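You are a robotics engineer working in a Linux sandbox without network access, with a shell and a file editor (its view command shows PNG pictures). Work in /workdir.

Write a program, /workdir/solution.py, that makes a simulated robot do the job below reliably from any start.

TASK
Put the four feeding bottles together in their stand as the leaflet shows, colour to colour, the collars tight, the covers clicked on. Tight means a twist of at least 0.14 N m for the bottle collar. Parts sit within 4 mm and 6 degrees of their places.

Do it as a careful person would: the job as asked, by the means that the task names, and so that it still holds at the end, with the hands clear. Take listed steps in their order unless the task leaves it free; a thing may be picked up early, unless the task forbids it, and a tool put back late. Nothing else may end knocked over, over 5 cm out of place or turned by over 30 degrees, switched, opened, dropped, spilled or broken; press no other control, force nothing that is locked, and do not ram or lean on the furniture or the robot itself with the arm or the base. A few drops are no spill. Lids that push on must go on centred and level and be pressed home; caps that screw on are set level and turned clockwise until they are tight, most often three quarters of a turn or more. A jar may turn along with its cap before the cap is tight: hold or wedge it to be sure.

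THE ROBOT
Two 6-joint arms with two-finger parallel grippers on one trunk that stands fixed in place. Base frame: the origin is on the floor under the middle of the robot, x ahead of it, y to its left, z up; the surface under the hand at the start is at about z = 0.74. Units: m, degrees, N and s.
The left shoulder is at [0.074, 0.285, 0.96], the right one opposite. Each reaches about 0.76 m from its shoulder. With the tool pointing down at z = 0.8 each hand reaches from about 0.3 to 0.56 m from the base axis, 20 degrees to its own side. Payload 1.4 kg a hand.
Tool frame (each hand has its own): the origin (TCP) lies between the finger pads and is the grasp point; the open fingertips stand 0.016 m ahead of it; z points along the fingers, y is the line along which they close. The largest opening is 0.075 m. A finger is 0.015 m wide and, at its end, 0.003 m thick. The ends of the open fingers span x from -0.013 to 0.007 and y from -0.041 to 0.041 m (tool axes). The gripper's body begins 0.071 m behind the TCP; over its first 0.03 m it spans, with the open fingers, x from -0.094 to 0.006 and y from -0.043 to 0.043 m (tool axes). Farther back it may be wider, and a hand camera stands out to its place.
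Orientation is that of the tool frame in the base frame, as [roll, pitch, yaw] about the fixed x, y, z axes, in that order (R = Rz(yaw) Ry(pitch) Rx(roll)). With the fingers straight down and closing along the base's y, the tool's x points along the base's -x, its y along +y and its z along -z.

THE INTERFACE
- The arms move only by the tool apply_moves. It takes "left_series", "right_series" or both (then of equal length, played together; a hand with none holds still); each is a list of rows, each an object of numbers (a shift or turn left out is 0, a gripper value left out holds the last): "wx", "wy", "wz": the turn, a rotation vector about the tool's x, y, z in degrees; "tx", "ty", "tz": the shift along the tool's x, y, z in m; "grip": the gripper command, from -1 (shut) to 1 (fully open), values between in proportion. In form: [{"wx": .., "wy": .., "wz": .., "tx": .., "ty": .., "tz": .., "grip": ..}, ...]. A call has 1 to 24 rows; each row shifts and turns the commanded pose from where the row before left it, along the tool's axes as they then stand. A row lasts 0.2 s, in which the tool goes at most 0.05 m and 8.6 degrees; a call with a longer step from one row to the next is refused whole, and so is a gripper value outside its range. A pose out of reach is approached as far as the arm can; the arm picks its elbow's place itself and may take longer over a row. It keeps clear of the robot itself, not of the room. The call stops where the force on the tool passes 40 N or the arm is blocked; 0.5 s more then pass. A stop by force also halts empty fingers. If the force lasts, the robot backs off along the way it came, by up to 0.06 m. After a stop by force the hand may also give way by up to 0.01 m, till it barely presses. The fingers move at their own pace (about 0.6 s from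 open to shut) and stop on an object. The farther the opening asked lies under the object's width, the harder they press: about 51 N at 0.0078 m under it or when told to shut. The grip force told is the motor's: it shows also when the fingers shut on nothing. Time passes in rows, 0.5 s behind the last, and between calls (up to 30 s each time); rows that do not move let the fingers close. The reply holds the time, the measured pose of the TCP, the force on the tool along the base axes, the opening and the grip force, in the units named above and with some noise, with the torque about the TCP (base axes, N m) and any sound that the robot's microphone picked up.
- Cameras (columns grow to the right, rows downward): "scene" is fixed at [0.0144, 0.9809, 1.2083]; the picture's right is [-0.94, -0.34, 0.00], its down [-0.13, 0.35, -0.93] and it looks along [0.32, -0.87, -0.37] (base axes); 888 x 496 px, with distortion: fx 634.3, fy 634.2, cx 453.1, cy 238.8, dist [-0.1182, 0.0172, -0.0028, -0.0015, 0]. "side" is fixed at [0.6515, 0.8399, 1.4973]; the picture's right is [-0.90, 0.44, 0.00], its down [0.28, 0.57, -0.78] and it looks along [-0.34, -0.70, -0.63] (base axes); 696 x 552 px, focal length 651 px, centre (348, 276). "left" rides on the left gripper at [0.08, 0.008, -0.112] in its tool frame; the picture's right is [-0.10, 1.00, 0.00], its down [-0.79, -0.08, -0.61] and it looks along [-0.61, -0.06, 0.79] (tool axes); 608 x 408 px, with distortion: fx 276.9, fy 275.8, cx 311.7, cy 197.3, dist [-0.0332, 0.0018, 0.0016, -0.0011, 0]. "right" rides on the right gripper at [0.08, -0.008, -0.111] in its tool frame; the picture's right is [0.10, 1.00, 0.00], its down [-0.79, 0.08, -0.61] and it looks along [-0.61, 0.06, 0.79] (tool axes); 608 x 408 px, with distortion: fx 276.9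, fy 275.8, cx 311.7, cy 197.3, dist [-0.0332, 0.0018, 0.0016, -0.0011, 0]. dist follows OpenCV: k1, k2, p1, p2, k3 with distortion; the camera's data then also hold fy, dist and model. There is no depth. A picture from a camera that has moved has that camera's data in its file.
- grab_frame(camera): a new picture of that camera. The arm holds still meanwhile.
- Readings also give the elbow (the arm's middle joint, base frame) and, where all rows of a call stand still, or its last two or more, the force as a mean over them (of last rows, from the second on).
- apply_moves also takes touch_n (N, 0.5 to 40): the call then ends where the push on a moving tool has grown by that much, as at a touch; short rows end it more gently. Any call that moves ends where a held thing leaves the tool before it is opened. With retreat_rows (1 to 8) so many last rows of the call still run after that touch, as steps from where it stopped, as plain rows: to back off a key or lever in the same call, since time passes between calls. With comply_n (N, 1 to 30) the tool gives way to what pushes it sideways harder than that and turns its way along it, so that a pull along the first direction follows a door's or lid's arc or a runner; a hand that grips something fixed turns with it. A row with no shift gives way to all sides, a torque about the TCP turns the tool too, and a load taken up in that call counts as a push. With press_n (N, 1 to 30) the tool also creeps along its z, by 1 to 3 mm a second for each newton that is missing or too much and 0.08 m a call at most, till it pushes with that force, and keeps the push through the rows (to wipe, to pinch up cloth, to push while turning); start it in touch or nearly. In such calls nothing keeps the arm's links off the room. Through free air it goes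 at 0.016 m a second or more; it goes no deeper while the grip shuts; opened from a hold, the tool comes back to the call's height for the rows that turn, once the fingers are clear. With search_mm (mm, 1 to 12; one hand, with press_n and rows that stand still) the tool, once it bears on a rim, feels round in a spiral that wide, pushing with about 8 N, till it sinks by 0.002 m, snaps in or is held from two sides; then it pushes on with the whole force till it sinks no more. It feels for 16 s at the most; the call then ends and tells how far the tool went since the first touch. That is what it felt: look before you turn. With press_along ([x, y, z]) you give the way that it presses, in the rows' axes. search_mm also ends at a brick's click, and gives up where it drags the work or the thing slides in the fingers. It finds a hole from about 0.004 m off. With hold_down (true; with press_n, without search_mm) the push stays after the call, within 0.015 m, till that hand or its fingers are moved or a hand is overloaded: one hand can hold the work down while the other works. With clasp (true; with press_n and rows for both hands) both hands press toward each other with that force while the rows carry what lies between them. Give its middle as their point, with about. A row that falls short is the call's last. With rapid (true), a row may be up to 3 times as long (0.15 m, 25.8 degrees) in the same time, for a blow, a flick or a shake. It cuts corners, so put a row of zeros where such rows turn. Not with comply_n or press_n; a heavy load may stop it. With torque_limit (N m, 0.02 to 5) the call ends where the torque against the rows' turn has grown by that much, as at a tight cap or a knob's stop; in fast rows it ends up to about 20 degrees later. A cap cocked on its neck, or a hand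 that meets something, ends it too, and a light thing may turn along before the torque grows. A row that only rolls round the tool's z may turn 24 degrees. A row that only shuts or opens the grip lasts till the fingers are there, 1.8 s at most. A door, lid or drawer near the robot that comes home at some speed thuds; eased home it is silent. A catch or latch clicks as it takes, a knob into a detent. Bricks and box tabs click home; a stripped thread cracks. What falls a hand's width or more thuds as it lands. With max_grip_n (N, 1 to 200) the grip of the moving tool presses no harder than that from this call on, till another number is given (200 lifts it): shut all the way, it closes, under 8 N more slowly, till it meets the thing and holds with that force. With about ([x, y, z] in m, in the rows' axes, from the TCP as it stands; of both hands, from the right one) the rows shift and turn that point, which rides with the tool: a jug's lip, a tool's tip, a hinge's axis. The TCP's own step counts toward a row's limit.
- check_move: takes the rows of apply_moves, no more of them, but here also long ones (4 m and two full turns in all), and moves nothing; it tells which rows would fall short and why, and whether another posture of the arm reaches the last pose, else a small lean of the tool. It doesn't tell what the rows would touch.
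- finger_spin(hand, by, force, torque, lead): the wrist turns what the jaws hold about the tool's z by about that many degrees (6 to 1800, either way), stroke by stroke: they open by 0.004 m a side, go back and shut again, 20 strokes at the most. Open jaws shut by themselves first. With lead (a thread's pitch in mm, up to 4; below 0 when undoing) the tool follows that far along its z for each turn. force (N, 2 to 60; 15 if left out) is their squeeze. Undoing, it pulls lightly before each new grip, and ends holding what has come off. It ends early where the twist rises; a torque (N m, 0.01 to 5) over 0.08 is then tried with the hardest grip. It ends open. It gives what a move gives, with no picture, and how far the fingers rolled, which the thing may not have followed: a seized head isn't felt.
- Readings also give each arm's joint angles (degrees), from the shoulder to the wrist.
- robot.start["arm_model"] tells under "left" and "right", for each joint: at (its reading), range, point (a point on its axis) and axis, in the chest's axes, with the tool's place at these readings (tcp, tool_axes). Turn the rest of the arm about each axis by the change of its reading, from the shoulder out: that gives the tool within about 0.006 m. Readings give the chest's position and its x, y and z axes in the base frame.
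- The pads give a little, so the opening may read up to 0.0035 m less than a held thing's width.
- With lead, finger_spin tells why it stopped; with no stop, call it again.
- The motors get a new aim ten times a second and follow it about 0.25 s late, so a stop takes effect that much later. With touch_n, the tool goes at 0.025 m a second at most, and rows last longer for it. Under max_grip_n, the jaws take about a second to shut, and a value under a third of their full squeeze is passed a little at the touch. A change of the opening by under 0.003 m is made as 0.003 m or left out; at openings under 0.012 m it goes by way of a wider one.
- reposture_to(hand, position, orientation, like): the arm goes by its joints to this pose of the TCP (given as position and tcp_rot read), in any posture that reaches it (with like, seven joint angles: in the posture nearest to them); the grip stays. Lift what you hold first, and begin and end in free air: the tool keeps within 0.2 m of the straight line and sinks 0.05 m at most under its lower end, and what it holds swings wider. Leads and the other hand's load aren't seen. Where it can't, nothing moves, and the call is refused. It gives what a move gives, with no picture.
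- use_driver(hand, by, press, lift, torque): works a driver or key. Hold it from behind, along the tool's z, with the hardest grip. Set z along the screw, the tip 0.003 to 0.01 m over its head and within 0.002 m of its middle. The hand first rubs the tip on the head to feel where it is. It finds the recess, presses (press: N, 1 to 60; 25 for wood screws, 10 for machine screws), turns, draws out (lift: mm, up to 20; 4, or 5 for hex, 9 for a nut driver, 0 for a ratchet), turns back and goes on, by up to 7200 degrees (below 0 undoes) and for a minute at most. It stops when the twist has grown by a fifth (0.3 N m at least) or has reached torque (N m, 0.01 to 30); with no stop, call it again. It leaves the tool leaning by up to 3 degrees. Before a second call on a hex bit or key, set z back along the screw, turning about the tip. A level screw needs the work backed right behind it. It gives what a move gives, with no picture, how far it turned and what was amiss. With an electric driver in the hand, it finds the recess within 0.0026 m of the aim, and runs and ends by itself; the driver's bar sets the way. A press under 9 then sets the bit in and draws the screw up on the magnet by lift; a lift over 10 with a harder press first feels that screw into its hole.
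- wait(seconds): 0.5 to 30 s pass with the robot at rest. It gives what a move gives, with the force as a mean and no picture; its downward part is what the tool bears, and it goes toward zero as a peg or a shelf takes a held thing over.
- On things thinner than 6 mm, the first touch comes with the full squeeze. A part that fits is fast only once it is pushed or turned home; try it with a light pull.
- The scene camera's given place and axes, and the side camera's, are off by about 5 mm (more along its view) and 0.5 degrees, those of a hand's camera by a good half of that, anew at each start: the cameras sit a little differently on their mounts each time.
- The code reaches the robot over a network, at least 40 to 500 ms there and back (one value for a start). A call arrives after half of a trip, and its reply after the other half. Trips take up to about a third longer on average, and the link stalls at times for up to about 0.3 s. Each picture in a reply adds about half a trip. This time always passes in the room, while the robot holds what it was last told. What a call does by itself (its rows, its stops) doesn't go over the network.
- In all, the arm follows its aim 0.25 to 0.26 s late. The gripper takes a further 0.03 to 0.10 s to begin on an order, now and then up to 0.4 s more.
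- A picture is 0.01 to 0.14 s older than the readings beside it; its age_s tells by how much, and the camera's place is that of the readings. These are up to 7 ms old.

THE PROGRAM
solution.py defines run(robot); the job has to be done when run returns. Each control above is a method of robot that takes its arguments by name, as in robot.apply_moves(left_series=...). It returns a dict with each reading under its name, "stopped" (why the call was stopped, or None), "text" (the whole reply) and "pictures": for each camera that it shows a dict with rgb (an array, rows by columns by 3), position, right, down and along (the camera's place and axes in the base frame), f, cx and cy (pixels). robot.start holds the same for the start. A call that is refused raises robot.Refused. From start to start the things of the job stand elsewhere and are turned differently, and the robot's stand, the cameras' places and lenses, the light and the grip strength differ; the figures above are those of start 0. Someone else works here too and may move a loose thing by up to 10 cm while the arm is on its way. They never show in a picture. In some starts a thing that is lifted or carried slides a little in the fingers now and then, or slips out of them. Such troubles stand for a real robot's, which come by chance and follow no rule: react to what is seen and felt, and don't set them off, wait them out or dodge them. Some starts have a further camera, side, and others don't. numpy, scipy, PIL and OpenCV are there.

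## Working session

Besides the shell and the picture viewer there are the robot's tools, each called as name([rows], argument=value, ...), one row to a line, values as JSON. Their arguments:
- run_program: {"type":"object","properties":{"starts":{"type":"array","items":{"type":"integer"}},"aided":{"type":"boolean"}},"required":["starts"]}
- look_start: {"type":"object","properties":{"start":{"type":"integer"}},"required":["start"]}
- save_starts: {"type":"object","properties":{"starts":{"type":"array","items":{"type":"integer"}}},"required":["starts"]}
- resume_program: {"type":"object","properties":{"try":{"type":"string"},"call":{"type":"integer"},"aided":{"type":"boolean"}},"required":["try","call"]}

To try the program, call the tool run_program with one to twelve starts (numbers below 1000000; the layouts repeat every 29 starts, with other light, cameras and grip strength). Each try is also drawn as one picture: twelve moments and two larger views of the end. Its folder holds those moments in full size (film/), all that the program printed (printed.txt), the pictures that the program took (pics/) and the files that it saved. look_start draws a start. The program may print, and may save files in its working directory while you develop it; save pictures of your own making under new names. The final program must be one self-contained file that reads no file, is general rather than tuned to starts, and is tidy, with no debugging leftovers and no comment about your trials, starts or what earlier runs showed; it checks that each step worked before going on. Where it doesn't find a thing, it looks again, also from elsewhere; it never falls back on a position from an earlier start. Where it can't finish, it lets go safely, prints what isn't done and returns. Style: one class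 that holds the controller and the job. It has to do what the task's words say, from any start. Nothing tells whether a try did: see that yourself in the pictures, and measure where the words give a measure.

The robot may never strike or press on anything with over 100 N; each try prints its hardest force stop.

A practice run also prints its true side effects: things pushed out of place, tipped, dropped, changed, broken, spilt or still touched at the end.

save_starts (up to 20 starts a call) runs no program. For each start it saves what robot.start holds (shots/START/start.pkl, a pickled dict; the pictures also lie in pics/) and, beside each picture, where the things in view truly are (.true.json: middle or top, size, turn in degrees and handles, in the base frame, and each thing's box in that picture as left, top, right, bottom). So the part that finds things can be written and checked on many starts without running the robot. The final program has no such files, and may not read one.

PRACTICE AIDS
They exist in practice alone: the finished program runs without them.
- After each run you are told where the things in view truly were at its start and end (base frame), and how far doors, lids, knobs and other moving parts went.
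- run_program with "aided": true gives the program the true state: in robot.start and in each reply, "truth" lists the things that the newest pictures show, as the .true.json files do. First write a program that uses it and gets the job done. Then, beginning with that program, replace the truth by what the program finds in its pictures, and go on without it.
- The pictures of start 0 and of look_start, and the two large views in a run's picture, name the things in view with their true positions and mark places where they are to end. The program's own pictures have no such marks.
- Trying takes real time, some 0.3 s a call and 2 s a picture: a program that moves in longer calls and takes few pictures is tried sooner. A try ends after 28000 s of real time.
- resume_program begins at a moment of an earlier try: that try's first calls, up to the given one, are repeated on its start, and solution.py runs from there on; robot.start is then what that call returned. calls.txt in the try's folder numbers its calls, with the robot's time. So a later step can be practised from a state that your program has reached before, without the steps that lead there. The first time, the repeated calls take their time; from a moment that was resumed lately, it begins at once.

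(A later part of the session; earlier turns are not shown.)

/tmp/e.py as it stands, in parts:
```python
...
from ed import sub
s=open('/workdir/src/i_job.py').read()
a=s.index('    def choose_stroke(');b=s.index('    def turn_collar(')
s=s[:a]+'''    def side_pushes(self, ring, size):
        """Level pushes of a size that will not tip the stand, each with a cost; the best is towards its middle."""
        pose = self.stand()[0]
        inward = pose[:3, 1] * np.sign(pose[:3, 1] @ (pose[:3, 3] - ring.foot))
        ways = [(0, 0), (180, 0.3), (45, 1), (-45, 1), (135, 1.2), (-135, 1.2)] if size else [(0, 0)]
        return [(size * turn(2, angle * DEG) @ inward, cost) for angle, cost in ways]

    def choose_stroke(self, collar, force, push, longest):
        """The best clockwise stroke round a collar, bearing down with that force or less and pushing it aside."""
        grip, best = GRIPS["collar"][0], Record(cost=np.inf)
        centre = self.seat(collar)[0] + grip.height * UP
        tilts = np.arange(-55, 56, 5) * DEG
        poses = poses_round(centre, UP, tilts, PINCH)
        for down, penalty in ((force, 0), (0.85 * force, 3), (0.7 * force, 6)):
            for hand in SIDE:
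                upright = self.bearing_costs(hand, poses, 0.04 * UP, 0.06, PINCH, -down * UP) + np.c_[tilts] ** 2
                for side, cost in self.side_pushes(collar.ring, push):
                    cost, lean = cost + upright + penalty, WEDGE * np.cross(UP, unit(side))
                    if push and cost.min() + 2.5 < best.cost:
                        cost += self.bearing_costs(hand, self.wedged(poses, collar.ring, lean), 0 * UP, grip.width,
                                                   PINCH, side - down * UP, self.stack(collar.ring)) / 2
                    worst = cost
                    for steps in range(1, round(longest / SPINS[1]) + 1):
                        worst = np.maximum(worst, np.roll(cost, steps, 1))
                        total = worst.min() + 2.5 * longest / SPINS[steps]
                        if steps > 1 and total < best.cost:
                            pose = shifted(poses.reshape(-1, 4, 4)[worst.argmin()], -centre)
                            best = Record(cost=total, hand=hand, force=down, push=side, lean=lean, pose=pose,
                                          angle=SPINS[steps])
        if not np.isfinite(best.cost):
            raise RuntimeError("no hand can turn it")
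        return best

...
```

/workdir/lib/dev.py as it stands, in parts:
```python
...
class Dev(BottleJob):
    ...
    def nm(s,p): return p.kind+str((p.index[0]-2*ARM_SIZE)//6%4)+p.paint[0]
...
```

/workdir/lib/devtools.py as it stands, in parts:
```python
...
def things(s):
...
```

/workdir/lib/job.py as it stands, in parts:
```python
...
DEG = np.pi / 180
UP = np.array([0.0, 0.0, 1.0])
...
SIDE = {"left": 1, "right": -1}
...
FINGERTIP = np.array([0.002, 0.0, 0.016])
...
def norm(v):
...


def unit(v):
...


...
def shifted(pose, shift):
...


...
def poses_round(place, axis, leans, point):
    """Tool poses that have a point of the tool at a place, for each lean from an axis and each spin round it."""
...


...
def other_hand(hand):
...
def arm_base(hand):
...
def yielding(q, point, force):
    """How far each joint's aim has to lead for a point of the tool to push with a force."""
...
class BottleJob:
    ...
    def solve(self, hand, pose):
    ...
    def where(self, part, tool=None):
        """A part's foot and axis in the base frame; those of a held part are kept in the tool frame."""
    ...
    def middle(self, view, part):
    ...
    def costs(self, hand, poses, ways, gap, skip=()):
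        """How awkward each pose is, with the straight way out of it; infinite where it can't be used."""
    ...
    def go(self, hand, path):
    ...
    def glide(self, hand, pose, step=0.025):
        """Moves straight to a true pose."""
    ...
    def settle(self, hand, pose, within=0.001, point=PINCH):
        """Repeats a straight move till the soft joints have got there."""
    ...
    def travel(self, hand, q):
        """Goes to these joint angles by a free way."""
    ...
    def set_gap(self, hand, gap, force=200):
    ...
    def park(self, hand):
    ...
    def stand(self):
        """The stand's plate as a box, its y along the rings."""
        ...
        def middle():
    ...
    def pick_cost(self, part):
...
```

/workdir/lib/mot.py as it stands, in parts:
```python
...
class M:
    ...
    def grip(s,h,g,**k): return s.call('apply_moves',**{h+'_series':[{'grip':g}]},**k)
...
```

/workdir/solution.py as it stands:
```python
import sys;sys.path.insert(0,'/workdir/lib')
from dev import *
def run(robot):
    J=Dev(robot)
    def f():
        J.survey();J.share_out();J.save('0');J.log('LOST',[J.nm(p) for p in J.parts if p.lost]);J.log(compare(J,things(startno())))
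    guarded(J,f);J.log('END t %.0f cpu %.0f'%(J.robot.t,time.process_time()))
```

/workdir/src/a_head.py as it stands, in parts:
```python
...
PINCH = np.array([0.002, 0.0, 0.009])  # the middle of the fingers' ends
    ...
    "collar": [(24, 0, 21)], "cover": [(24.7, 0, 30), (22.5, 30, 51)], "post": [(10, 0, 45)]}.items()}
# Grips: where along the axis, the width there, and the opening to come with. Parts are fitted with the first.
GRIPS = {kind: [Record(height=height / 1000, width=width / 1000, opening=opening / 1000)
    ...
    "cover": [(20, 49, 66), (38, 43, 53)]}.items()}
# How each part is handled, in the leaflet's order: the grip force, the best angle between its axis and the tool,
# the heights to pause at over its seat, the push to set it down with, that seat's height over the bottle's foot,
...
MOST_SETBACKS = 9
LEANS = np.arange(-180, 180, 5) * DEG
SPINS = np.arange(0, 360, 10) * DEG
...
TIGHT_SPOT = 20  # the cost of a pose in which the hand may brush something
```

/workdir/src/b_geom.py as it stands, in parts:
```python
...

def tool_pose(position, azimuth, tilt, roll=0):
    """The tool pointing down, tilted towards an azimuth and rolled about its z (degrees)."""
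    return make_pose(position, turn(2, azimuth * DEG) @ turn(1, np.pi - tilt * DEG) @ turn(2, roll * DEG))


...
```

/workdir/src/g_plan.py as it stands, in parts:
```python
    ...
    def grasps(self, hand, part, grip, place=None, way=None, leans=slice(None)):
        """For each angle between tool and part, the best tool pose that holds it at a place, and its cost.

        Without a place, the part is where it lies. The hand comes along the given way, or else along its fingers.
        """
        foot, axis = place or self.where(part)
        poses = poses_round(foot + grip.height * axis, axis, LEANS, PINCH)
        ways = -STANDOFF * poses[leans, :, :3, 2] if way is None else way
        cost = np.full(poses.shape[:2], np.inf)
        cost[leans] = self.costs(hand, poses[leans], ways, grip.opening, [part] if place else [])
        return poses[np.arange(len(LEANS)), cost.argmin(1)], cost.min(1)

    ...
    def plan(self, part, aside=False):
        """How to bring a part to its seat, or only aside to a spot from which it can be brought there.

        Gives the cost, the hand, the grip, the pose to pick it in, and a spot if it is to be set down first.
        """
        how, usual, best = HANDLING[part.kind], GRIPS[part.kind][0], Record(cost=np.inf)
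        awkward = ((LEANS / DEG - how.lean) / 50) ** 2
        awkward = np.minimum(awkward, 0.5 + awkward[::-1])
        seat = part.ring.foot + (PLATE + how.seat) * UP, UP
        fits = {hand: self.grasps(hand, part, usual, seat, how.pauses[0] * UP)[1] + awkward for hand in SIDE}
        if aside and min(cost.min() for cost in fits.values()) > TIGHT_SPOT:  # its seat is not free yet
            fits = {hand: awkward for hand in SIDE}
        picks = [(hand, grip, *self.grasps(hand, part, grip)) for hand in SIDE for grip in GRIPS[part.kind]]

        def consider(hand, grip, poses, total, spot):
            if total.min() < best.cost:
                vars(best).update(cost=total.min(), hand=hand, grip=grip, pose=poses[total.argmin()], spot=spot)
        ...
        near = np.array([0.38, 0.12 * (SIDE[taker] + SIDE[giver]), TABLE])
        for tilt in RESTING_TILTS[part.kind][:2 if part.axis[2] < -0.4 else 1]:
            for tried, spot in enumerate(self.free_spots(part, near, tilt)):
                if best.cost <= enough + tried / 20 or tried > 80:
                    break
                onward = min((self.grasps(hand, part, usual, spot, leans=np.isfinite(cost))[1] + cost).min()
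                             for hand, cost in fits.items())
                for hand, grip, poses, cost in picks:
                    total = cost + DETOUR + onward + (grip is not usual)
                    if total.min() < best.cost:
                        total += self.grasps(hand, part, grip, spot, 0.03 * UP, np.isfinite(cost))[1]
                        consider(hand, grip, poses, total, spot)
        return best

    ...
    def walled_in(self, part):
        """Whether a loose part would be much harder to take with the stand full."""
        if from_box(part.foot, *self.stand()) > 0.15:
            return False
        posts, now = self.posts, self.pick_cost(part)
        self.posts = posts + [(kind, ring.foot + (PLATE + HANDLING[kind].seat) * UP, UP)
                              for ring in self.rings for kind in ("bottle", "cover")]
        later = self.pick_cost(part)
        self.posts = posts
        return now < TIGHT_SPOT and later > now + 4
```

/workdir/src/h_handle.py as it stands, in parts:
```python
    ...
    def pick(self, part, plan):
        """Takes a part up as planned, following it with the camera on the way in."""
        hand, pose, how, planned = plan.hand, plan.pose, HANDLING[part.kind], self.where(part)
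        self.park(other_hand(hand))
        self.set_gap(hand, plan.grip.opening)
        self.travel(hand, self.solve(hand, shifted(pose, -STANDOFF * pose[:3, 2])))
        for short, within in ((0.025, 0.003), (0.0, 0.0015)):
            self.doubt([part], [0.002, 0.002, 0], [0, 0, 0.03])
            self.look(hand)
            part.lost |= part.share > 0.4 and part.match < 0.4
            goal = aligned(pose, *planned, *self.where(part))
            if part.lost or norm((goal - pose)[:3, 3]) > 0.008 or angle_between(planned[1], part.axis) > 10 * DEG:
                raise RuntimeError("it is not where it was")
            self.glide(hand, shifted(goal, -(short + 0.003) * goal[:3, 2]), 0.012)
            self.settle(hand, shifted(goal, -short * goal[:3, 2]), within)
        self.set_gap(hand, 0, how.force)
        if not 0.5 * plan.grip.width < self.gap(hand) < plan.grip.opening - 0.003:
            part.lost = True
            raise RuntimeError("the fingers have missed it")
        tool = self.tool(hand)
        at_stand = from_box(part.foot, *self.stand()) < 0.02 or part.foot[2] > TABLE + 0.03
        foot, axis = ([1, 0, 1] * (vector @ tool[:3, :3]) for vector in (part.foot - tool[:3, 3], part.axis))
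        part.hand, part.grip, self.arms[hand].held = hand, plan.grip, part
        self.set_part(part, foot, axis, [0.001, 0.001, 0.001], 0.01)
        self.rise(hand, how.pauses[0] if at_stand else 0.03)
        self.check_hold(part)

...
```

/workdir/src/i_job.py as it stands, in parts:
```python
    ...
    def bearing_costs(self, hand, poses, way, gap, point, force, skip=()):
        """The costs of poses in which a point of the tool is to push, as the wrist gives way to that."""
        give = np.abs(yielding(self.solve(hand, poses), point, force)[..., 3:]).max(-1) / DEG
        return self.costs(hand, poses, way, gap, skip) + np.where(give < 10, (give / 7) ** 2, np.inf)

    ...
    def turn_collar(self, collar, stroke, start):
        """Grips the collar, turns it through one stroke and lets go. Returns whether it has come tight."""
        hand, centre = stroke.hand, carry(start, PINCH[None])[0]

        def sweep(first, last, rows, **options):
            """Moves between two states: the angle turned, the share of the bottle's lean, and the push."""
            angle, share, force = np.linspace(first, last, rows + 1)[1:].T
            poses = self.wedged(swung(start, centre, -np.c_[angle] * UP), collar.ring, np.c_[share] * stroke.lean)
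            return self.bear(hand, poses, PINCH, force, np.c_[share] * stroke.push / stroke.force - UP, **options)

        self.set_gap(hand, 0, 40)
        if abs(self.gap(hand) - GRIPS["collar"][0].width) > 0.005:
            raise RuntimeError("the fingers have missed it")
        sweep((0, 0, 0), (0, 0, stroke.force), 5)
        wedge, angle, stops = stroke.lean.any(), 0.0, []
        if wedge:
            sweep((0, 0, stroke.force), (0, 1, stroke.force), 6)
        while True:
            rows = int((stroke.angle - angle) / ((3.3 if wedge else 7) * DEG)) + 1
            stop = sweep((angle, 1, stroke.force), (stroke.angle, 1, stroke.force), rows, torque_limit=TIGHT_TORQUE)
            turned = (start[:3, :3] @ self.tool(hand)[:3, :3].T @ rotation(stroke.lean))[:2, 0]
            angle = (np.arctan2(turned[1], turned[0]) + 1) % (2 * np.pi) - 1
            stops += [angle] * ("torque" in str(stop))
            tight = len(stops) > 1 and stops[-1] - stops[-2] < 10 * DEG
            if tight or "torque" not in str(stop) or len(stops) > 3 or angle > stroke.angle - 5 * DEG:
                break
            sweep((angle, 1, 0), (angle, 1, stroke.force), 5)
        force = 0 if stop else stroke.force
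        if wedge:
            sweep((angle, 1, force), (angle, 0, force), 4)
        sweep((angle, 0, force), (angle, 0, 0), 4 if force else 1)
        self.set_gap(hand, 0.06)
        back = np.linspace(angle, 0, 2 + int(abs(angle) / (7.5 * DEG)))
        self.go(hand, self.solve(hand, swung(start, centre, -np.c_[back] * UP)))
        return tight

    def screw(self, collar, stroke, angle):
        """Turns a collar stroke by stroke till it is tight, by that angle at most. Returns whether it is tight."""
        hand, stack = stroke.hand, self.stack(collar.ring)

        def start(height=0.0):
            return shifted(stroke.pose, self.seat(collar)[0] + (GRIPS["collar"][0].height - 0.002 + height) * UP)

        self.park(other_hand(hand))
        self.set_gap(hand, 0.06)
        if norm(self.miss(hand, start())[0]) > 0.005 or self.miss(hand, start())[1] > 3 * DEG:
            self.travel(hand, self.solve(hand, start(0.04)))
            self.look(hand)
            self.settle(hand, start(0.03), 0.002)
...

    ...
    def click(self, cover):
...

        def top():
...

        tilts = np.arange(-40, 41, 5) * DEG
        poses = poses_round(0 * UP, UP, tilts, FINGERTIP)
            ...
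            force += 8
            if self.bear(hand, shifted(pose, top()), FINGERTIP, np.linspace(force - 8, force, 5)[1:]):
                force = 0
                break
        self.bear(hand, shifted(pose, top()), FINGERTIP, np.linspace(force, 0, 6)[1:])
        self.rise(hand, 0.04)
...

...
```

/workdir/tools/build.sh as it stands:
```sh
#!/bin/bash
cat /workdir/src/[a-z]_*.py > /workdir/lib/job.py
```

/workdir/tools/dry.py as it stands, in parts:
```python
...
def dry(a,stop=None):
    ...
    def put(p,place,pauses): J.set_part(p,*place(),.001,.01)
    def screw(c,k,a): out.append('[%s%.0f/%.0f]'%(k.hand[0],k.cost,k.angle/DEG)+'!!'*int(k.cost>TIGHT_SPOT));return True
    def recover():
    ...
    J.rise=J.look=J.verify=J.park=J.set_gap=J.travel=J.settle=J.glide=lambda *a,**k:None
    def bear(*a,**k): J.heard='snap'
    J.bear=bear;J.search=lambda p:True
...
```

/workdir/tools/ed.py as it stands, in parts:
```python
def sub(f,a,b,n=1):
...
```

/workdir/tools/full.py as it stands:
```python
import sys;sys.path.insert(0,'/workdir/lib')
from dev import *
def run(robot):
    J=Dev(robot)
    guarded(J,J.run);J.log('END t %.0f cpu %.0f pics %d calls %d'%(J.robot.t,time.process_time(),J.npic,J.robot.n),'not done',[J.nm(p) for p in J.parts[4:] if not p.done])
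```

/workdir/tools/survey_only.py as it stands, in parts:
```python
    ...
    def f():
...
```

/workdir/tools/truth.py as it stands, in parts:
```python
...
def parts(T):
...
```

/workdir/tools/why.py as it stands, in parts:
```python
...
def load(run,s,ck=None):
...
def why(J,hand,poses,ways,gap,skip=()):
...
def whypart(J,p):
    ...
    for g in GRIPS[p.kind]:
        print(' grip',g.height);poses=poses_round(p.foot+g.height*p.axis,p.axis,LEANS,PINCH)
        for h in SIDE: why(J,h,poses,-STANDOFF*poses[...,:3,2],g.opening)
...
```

```bash
cd /workdir; cat >> /tmp/e.py <<'E'
sub('src/i_job.py','''"""Level pushes of a size that will not tip the stand, each with a cost; the best is towards its middle."""''','''"""Level pushes of that size, each with a cost. They go more along the stand than across, not to tip it."""''')
sub('src/i_job.py','''            for hand in SIDE:
                upright = self.bearing''','''            for hand in SIDE if best.cost > penalty + 5 else []:
                upright = self.bearing''')
sub('src/i_job.py','''        wedge, angle, stops = stroke.lean.any(), 0.0, []''','''        wedge, angle, stops = stroke.lean.any(), 0.0, 0''')
sub('src/i_job.py','''            stops += [angle] * ("torque" in str(stop))
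            tight = len(stops) > 1 and stops[-1] - stops[-2] < 10 * DEG
            if tight or "torque" not in str(stop) or len(stops) > 3 or angle > stroke.angle - 5 * DEG:
                break''','''            stops += "torque" in str(stop)
            if stops == 2 or "torque" not in str(stop) or angle > stroke.angle - 5 * DEG:
                break''')
sub('src/i_job.py','''-np.c_[back] * UP)))
        return tight''','''-np.c_[back] * UP)))
        return stops == 2''')
sub('src/i_job.py','''"""Grips the collar, turns it through one stroke and lets go. Returns whether it has come tight."""''','''"""Grips the collar, turns it through one stroke and lets go. It is tight if it stops the wrist twice."""''')
sub('src/i_job.py','''        pose = self.stand()[0]
        inward = pose[:3, 1] * np.sign(pose[:3, 1] @ (pose[:3, 3] - collar.ring.foot))
        self.screw(collar, self.choose_stroke(collar, 11, [0 * inward], 210 * DEG), 560 * DEG)
        if not self.screw(collar, self.choose_stroke(collar, 15, [4 * inward, -4 * inward], 70 * DEG), 400 * DEG):
''','''        self.screw(collar, self.choose_stroke(collar, 11, 0, 210 * DEG), 560 * DEG)
        if not any(self.screw(collar, self.choose_stroke(collar, 15, push, 70 * DEG), 200 * DEG) for push in (4, 5.5)):
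''')
s=open('/workdir/src/i_job.py').read()
a=s.index('        tilts = np.arange(-40, 41, 5) * DEG');b=s.index('        self.park(other_hand(hand))\n        self.set_gap(hand, 0, 20)')
s=s[:a]+'''        tilts, choices = np.arange(-55, 56, 2.5) * DEG, []
        for hand in SIDE:
            for slant in (0, 0.07, 0.14):  # a push that slants outwards spares the wrist of a stretched arm
                out = slant * unit((top() - arm_base(hand)) * [1, 1, 0])
                poses = poses_round(-0.045 * out, UP, tilts, FINGERTIP)
                cost = self.bearing_costs(hand, shifted(poses, top()), 0.04 * UP, 0, FINGERTIP, 20 * (out - UP), [cover])
                cost += 1.5 * np.c_[tilts] ** 2 + 6 * slant
                choices.append((cost.min(), hand, out - UP, poses.reshape(-1, 4, 4)[cost.argmin()]))
        cost, hand, way, pose = min(choices, key=lambda choice: choice[0])
        if not np.isfinite(cost):
            raise RuntimeError("no hand can press it")
'''+s[b:]
s=s.replace("np.linspace(force - 8, force, 5)[1:]):","np.linspace(force - 8, force, 5)[1:], way):").replace("np.linspace(force, 0, 6)[1:])","np.linspace(force, 0, 6)[1:], way)")
open('/workdir/src/i_job.py','w').write(s)
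sub('tools/dry.py',"    def bear(*a,**k): J.heard='snap'","    def bear(h,P,pt,f,way):\n        J.heard='snap'\n        if f[0]==2: out.append('{%s%.0f/%.2f/%.0f}'%(h[0],np.arccos(-P[2,2])/DEG,norm(way[:2]),np.abs(yielding(J.solve(h,P),pt,20*way)).max()/DEG))")
sub('tools/dry.py',"'[%s%.0f/%.0f]'%(k.hand[0],k.cost,k.angle/DEG)","'[%s%.0f/%.0f/%.0fN%s]'%(k.hand[0],k.cost,k.angle/DEG,k.force,'D'*int(abs(k.push[0])>2))")
E
python /tmp/e.py; tools/build.sh; cat > tools/why2.py <<'E'
import sys;sys.path.insert(0,'/workdir/tools')
from dry import *
from why import whypart
print(dry(sys.argv[1],whypart))
E
python tools/dry.py 023_start6 023_start12 023_start7 023_start5; python tools/why2.py 023_start8
```

```text
023_start6 cpu 36 bot:2 bot:2 bot:2 bot:2 ven:4 ven:4 ven:4 ven:4 tea:2 tea:3 tea:4 tea:3 col:3 [l12/70/11N] [l15/70/10N] col:3 [r10/90/11N] [r13/50/13ND] col:3 [l9/110/11N] [l8/70/15N] col:7(h11)> col:3 [l10/100/11N] [l9/50/15N] cov:5(h20)> cov:2 {l28/0.14/8} cov:4 {l33/0.14/8} cov:3 **FAIL** cov:3 {r45/0.14/10} The cover for the yellow ring: no hand can press it. 
023_start12 cpu 49 bot:2 bot:2 bot:2 bot:2 ven:4 ven:6(h90)> ven:4 ven:4 ven:4 tea:3 tea:3 tea:3 tea:2 col:3 [r9/100/11N] [r9/50/15N] col:3 [r8/120/11N] [r7/70/15N] col:3 [l9/130/11N] [l8/70/15N] col:3 [l7/130/11N] [l6/70/15N] cov:2 {r25/0.14/7} cov:3 {r33/0.14/8} cov:4 {l23/0.14/7} cov:3 {l28/0.14/8} 
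023_start7 cpu 71 bot:2 bot:1 bot:2 bot:2 ven:6(h90)> ven:4 ven:4 ven:4 ven:10(h58)> ven:4 tea:2 tea:2 tea:2 tea:2 col:2 [r6/190/11N] [r6/70/15N] col:2 [r5/200/11N] [r6/70/15N] col:3 [l6/190/11N] [l6/70/15N] col:3 [r7/130/11N] [l7/70/15N] cov:2 {r23/0.14/7} cov:2 {r10/0.00/6} cov:2 {r15/0.00/7} cov:2 {l15/0.00/7} 
023_start5 cpu 60 bot:1 bot:2 bot:3 bot:2 ven:5 ven:4 ven:4 ven:4 tea:2 tea:2 tea:2 tea:2 col:3 [r7/160/11N] [r6/70/15N] col:3 [l7/140/11N] [l6/70/15N] col:3 [r7/140/11N] [r6/70/15N] col:4 [r8/120/11N] [r7/70/15N] cov:2 {r18/0.00/6} cov:2 {r25/0.14/7} cov:3 {l20/0.14/7} cov:3 {r20/0.00/7} 
The collar for the blue ring: no hand can get it to its place.
collar1b [690.36  37.21 739.8 ] [0. 0. 1.] ring [532.96  91.65 740.02]
 grip 0.011
  left at-grip ok 88, with way 81 (best margin 37 joint 1) best room -18.1 at stage 1 ('ring2y', np.int64(18)) z [ 0.82  0.   -0.57]
  right at-grip ok 53, with way 53 (best margin 29 joint 1) best room -28.6 at stage 0 ('stand', np.int64(18)) z [ 0.75  0.43 -0.5 ]
 grip 0.011
  left at-grip ok 88, with way 81 (best margin 37 joint 1) best room -18.1 at stage 1 ('ring2y', np.int64(18)) z [ 0.82  0.   -0.57]
  right at-grip ok 53, with way 53 (best margin 29 joint 1) best room -28.6 at stage 0 ('stand', np.int64(18)) z [ 0.75  0.43 -0.5 ]
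 fit
  left at-grip ok 298, with way 232 (best margin 65 joint 2) best room 12.1 at stage 0 ('bottle1b', np.int64(30)) z [ 0.81 -0.3  -0.5 ]
  right at-grip ok 157, with way 141 (best margin 63 joint 2) best room 12.1 at stage 0 ('bottle1b', np.int64(29)) z [ 0.81  0.3  -0.5 ]
The cover for the yellow ring: no hand can get it to its place.
cover2y [ 795.58 -332.86  739.99] [0. 0. 1.] ring [530.88   1.37 740.03]
 grip 0.02
  left at-grip ok 0, with way 0 (best margin -13 joint 2)
  right at-grip ok 31, with way 31 (best margin 23 joint 2) best room -34.6 at stage 0 ('table', np.int64(18)) z [ 0.88 -0.32 -0.34]
 grip 0.038
  left at-grip ok 0, with way 0 (best margin -13 joint 2)
  right at-grip ok 37, with way 37 (best margin 25 joint 2) best room -3.6 at stage 0 ('table', np.int64(18)) z [ 0.91  0.   -0.42]
 fit
  left at-grip ok 207, with way 179 (best margin 66 joint 2) best room 10.6 at stage 0 ('collar2y', np.int64(30)) z [ 0.94 -0.34  0.  ]
  right at-grip ok 208, with way 180 (best margin 66 joint 2) best room 10.6 at stage 0 ('collar2y', np.int64(29)) z [0.98 0.17 0.  ]
023_start8 cpu 70 ven:10(h90)> bot:2 bot:2 bot:1 bot:2 ven:4 ven:4 ven:7(h90)> ven:4 ven:6 tea:2 tea:2 tea:3 tea:10(h32)> tea:2 col:3 [r8/130/11N] [r7/70/15N] col:3 [l9/100/11N] [r8/60/15N] col:8(h11)> col:3 [l7/130/11N] [l6/70/15N] **FAIL** cov:4 {l20/0.00/7} cov:2 {r25/0.14/7} **FAIL** 
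```

```bash
cd /workdir; cat > /tmp/e.py <<'E'
import sys;sys.path.insert(0,'/workdir/tools')
from ed import sub
s=open('/workdir/src/a_head.py').read()
a=s.index('# Grips: where along');b=s.index('# How each part is handled')
s=s[:a]+'''# Grips: where along the axis, the width there, the opening to come with, and by how much the fingers stop short
# to reach farther. Parts are fitted with the first grip; the others are for moving them out of awkward places.
GRIPS = {kind: [Record(**dict(zip(("height", "width", "opening", "short"), np.divide(grip, 1000)))) for grip in grips]
         for kind, grips in {
    "bottle": [(83, 50, 68, 0), (55, 50, 60, 0), (117, 36, 48, 0)],
    "vent": [(90, 34, 47, 0), (80, 27, 38, 0), (80, 27, 38, 7), (58, 9, 22, 0), (36, 9, 22, 0)],
    "teat": [(15, 28, 46, 0), (32, 11, 24, 0), (32, 11, 24, 5)],
    "collar": [(11, 48, 64, 0), (11, 48, 56, 0), (10, 47, 58, 7), (9, 46, 58, 13)],
    "cover": [(20, 49, 66, 0), (38, 43, 53, 0), (36, 42, 54, 11)]}.items()}
'''+s[b:]
s=s.replace('LEANS = np.arange(-180, 180, 5) * DEG','LEANS = np.r_[-180:180:5, 42.5:70:5] * DEG')
open('/workdir/src/a_head.py','w').write(s)
sub('src/g_plan.py','axis, LEANS, PINCH)','axis, LEANS, PINCH + [0, 0, grip.short])')
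sub('src/g_plan.py','''        awkward = ((LEANS / DEG - how.lean) / 50) ** 2
        awkward = np.minimum(awkward, 0.5 + awkward[::-1])
''','''        awkward = ((np.abs(LEANS) / DEG - how.lean) / 50) ** 2 + 0.5 * (LEANS < 0)
''')
sub('src/g_plan.py','onward + (grip is not usual)','onward + (grip is not usual) + 200 * grip.short')
sub('src/i_job.py','''        return self.costs(hand, poses, way, gap, skip) + np.where(give < 10, (give / 7) ** 2, np.inf)''','''        strain = (give / 7) ** 2 + np.select([give < 10, give < 12.5], [0, TIGHT_SPOT], np.inf)
        return self.costs(hand, poses, way, gap, skip) + strain''')
sub('tools/why.py','p.axis,LEANS,PINCH)','p.axis,LEANS,PINCH+[0,0,g.short])')
E
python /tmp/e.py; tools/build.sh; timeout 570 python tools/dry.py 023_start8 023_start6 025_start2 025_start11 025_start10 025_start13 025_start14 025_start15 025_start16 025_start17 025_start18 025_start3 025_start4 025_start9
```

```text
023_start8 cpu 112 ven:10(h90)> bot:2 bot:2 bot:1 bot:2 ven:4 ven:4 ven:7(h90)> ven:4 ven:6 tea:2 tea:2 tea:3 tea:9(h32)> tea:2 col:3 [r8/130/11N] [r7/70/15N] col:3 [l9/100/11N] [r8/60/15N] col:8(h11)> col:3 [l7/130/11N] [l6/70/15N] **FAIL** cov:4 {l20/0.00/7} cov:2 {r25/0.14/7} cov:10(h36)> cov:3 {l33/0.14/8} The collar for the blue ring: no hand can get it to its place. 
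023_start6 cpu 55 bot:2 bot:2 bot:2 bot:2 ven:4 ven:4 ven:4 ven:4 tea:2 tea:3 tea:4 tea:3 col:3 [l12/70/11N] [l15/70/10N] col:3 [r10/90/11N] [r13/50/13ND] col:3 [l9/110/11N] [l8/70/15N] col:7(h11)> col:3 [l10/100/11N] [l9/50/15N] cov:5(h20)> cov:2 {l28/0.14/8} cov:4 {l33/0.14/8} cov:3 {l38/0.14/11} cov:3 {r45/0.14/10} 
025_start2 cpu 88 ven:6(h90)> bot:1 bot:1 bot:2 bot:2 ven:4 ven:4 ven:4 ven:4 tea:2 tea:2 tea:3 tea:3 col:3 [l5/210/11N] [l6/70/15N] col:3 [l7/130/11N] [l7/70/15N] col:2 [l5/210/11N] [l6/70/15N] col:3 [r7/140/11N] [r6/70/15N] cov:2 {l20/0.14/8} cov:2 {r20/0.14/7} cov:3 {l10/0.00/6} cov:3 {l13/0.00/7} 
025_start11 cpu 77 ven:5(h90)> ven:5(h90)> ven:7(h90)> bot:1 bot:2 bot:2 bot:2 ven:4 ven:4 ven:4 ven:5 tea:2 tea:2 tea:2 tea:2 col:3 [l6/210/11N] [l6/70/15N] col:3 [l7/130/11N] [l7/70/15N] col:2 [r6/190/11N] [r6/70/15N] col:4 [r5/210/11N] [r6/70/15N] cov:3 {l15/0.00/7} cov:2 {r15/0.00/7} cov:2 {l20/0.14/7} cov:2 {r13/0.00/6} 
025_start10 cpu 107 bot:1 bot:1 bot:1 bot:1 ven:4 ven:4 ven:5 ven:4 tea:2 tea:3 tea:2 tea:2 col:3 [l6/200/11N] [l6/70/15N] col:3 [l5/200/11N] [l6/70/15N] col:2 [l5/210/11N] [l6/70/15N] col:3 [l5/200/11N] [l6/70/15N] cov:2 {l10/0.00/6} cov:3 {l10/0.00/5} cov:3 {l10/0.00/5} cov:2 {l15/0.00/7} 
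025_start13 cpu 101 bot:1 bot:1 bot:1 bot:2 ven:4 ven:4 ven:4 ven:5 tea:2 tea:2 tea:2 tea:2 col:3 [l5/200/11N] [l6/70/15N] col:3 [l5/210/11N] [l6/70/15N] col:3 [r6/210/11N] [l6/70/15N] col:3 [l5/200/11N] [l6/70/15N] cov:3 {l10/0.00/5} cov:2 {l13/0.00/6} cov:2 {l10/0.00/5} cov:2 {r15/0.00/7} 
025_start14 cpu 101 bot:1 bot:1 bot:2 bot:2 ven:5 ven:4 ven:4 ven:9(h80)> ven:4 tea:2 tea:2 tea:2 tea:2 col:3 [l5/200/11N] [l6/70/15N] col:3 [l6/210/11N] [l6/70/15N] col:2 [r7/150/11N] [r6/70/15N] col:3 [l5/210/11N] [l6/70/15N] cov:3 {l13/0.00/5} cov:2 {l15/0.00/6} cov:3 {l13/0.00/5} cov:2 {r18/0.00/7} 
025_start15 cpu 107 bot:1 bot:1 bot:1 bot:2 ven:8(h90)> ven:4 ven:4 ven:9(h90)> ven:4 ven:9(h58)> ven:4 tea:2 tea:2 tea:3 tea:3 col:2 [r5/210/11N] [r6/70/15N] col:3 [l5/200/11N] [l6/70/15N] col:2 [l5/210/11N] [l6/70/15N] col:3 [l5/200/11N] [l6/70/15N] cov:3 {l10/0.00/5} cov:2 {r10/0.00/7} cov:2 {l13/0.00/6} cov:3 {l10/0.00/6} 
025_start16 cpu 101 bot:1 bot:2 bot:2 bot:2 ven:5 ven:4 ven:7(h90)> ven:4 ven:4 tea:2 tea:2 tea:2 tea:3 col:2 [r5/200/11N] [r6/70/15N] col:3 [l8/120/11N] [l6/70/15N] col:3 [r6/200/11N] [r6/70/15N] col:3 [l7/150/11N] [l6/70/15N] cov:3 {r15/0.00/7} cov:3 {r13/0.00/6} cov:2 {l25/0.14/7} cov:3 {l18/0.00/7} 
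025_start17 cpu 99 ven:5(h90)> bot:1 bot:2 bot:2 bot:2 ven:4 ven:5 ven:4 ven:6 tea:2 tea:2 tea:3 tea:2 col:3 [l7/150/11N] [l6/70/15N] col:2 [r5/210/11N] [r6/70/15N] col:3 [r7/140/11N] [r6/70/15N] col:3 [l8/130/11N] [l7/70/15N] cov:3 {l18/0.00/7} cov:3 {r18/0.14/7} cov:2 {l23/0.07/7} cov:2 {r13/0.00/7} 
025_start18 cpu 105 ven:5(h90)> bot:2 bot:1 bot:1 bot:2 ven:4 ven:4 ven:4 ven:4 tea:2 tea:2 tea:3 tea:3 col:4 [l5/210/11N] [l6/70/15N] col:3 [r7/160/11N] [r6/70/15N] col:3 [l7/150/11N] [l6/70/15N] col:3 [l5/210/11N] [l6/70/15N] cov:2 {r18/0.00/7} cov:2 {l18/0.07/7} cov:3 {l10/0.00/6} cov:3 {l13/0.00/7} 
```

```bash
cd /workdir; cat > /tmp/a.py <<'E'
import sys;sys.path.insert(0,'/workdir/tools')
from why import *
J=load('023',8);p=J.parts[17];print(J.nm(p),p.foot,[r.foot for r in J.rings],J.pick_cost(p))
for g in GRIPS['collar'][2:]:
    poses=poses_round(p.foot+g.height*p.axis,p.axis,LEANS,PINCH+[0,0,g.short])
    for h in SIDE:
        why(J,h,poses,-STANDOFF*poses[...,:3,2],g.opening);why(J,h,poses,0.04*UP,g.opening)
print(J.arms['left'].state[:6],J.arms['right'].state[:6])
for t in things(8):
    if t['name']=='bottle stand': print(t)
E
python /tmp/a.py; (python tools/dry.py $(cd runs; ls -d 027_* 025_start[349]) > /tmp/dry2.txt 2>&1 &)
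```

```text
collar1b [0.69 0.04 0.74] [array([0.53, 0.18, 0.74]), array([0.53, 0.09, 0.74]), array([0.53, 0.  , 0.74]), array([ 0.53, -0.09,  0.74])] 49.566292487794016
  left at-grip ok 124, with way 115 (best margin 39 joint 1) best room -5.9 at stage 1 ('ring0p', np.int64(18)) z [ 0.59 -0.49 -0.64]
  left at-grip ok 124, with way 124 (best margin 39 joint 1) best room 1.3 at stage 0 ('stand', np.int64(18)) z [ 0.59 -0.49 -0.64]
  right at-grip ok 74, with way 71 (best margin 32 joint 2) best room -15.1 at stage 0 ('table', np.int64(18)) z [ 0.56  0.66 -0.5 ]
  right at-grip ok 74, with way 74 (best margin 32 joint 2) best room -15.1 at stage 0 ('table', np.int64(18)) z [ 0.56  0.66 -0.5 ]
  left at-grip ok 130, with way 120 (best margin 40 joint 1) best room -2.8 at stage 1 ('ring0p', np.int64(18)) z [ 0.56 -0.47 -0.68]
  left at-grip ok 130, with way 129 (best margin 40 joint 1) best room -1.3 at stage 0 ('ring0p', np.int64(18)) z [ 0.59 -0.49 -0.64]
  right at-grip ok 83, with way 80 (best margin 34 joint 1) best room -15.0 at stage 1 ('stand', np.int64(18)) z [ 0.56  0.66 -0.5 ]
  right at-grip ok 83, with way 83 (best margin 34 joint 1) best room -9.9 at stage 0 ('stand', np.int64(18)) z [ 0.71  0.41 -0.57]
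[-0.    0.    0.    0.01 -0.02  0.  ] [ 0.   -0.    0.   -0.   -0.02 -0.  ]
{'name': 'bottle stand', 'centre': [0.516, 0.044, 0.758], 'size': [0.36, 0.088, 0.036], 'yaw': -91.0, 'tilt': 0, 'foot_top_z': [0.74, 0.776], 'box': [321, 219, 416, 343]}
```

```bash
cd /workdir; cat > /tmp/e.py <<'E'
import sys;sys.path.insert(0,'/workdir/tools')
from ed import sub
sub('src/b_geom.py','''def tool_pose(''','''def way_out(pose, grip):
    """The way along which a hand comes to a grip: along its fingers, but from above if it has to stretch."""
    return unit(-pose[..., :3, 2] + (grip.short > 0) * pose[..., 2:3, 0] * pose[..., :3, 0])


def tool_pose(''')
sub('src/g_plan.py','-STANDOFF * poses[leans, :, :3, 2] if way is None','STANDOFF * way_out(poses[leans], grip) if way is None')
sub('src/g_plan.py','''Without a place, the part is where it lies. The hand comes along the given way, or else along its fingers.''','''Without a place, the part is where it lies. The hand comes along the given way, or else as to pick it up.''')
sub('src/g_plan.py','return now < TIGHT_SPOT and later > now + 4','return later > now + 4')
sub('src/h_handle.py','''        self.travel(hand, self.solve(hand, shifted(pose, -STANDOFF * pose[:3, 2])))''','''        way = way_out(pose, plan.grip)
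        self.travel(hand, self.solve(hand, shifted(pose, STANDOFF * way)))''')
sub('src/h_handle.py','''            self.glide(hand, shifted(goal, -(short + 0.003) * goal[:3, 2]), 0.012)
            self.settle(hand, shifted(goal, -short * goal[:3, 2]), within)''','''            self.glide(hand, shifted(goal, (short + 0.003) * way), 0.012)
            self.settle(hand, shifted(goal, short * way), within)''')
E
sleep 420; cat /tmp/dry2.txt | sed 's/\[[^]]*\]//g;s/{[^}]*}//g'
```

```text
025_start3 cpu 116 bot:1 bot:2 bot:1 bot:1 ven:5 ven:7(h90)> ven:4 ven:4 ven:6(h90)> ven:4 tea:2 tea:2 tea:3 tea:2 col:3   col:2   col:3   col:3   cov:2  cov:2  cov:3  cov:3  
025_start4 cpu 110 bot:1 bot:1 bot:2 bot:2 ven:4 ven:5 ven:4 ven:4 tea:2 tea:2 tea:3 tea:3 col:2   col:3   col:3   col:3   cov:2  cov:3  cov:3  cov:2  
025_start9 cpu 83 bot:2 bot:1 bot:2 bot:2 ven:4 ven:4 ven:4 ven:5 tea:2 tea:2 tea:3 tea:3 col:3   col:3   col:2   col:3   cov:2  cov:2  cov:2  cov:3  
027_start19 cpu 86 bot:2 bot:2 bot:1 bot:2 ven:4 ven:4 ven:4 ven:6 tea:2 tea:2 tea:2 tea:2 col:3   col:4   col:3   col:3   cov:2  cov:3  cov:2  cov:3  
027_start20 cpu 89 bot:1 bot:1 bot:2 bot:2 ven:4 ven:4 ven:4 ven:8(h36)> ven:4 tea:2 tea:2 tea:3 tea:3 col:2   col:3   col:4   col:3   cov:3  cov:3  cov:2  cov:2  
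027_start21 cpu 110 bot:1 bot:2 bot:2 bot:2 ven:4 ven:7(h90)> ven:4 ven:7(h90)> ven:4 ven:9(h80)> ven:4 tea:2 tea:2 tea:2 tea:3 col:6(h11)> col:2   col:3   col:3   col:3   cov:2  cov:3  cov:3  cov:3  
027_start23 cpu 86 bot:1 bot:2 bot:2 bot:2 ven:4 ven:4 ven:4 ven:7(h90)> ven:4 tea:2 tea:2 tea:3 tea:2 col:3   col:3   col:3   col:3   cov:5(h20)> cov:2  cov:3  cov:2  cov:3  
027_start24 cpu 102 bot:1 bot:1 bot:2 bot:2 ven:4 ven:4 ven:5 ven:7(h90)> ven:4 tea:3 tea:2 tea:3 tea:3 col:6   col:3   col:3   col:3   cov:2  cov:2  cov:3  cov:3  
```

```bash
cd /workdir; python /tmp/e.py; tools/build.sh; cat /tmp/dry2.txt | tail -2 | sed 's/\[[^]]*\]//g;s/{[^}]*}//g'; python tools/dry.py 023_start8 023_start22| sed 's/\[[^]]*\]//g;s/{[^}]*}//g'; df -h . | tail -1; du -sh runs; cp tools/full.py solution.py
```

```text
027_start23 cpu 86 bot:1 bot:2 bot:2 bot:2 ven:4 ven:4 ven:4 ven:7(h90)> ven:4 tea:2 tea:2 tea:3 tea:2 col:3   col:3   col:3   col:3   cov:5(h20)> cov:2  cov:3  cov:2  cov:3  
027_start24 cpu 102 bot:1 bot:1 bot:2 bot:2 ven:4 ven:4 ven:5 ven:7(h90)> ven:4 tea:3 tea:2 tea:3 tea:3 col:6   col:3   col:3   col:3   cov:2  cov:2  cov:3  cov:3  
023_start8 cpu 133 ven:10(h90)> col:32(h10)>!! bot:2 bot:2 bot:1 bot:2 ven:4 ven:4 ven:7(h90)> ven:4 ven:6 tea:2 tea:2 tea:3 tea:10(h32)> tea:2 col:3   col:3   col:8(h11)> col:3   col:4   cov:4  cov:3  cov:2  cov:10(h36)> cov:3  
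023_start22 cpu 118 bot:1 bot:2 bot:2 bot:1 ven:5 ven:5 ven:5 ven:27!! tea:2 tea:3 tea:3 tea:3 col:3   col:3   col:3   col:2   cov:2  cov:2  cov:3  cov:3  
/dev/vda        252G  5.6G   76G   7% /
3.7G	runs
```

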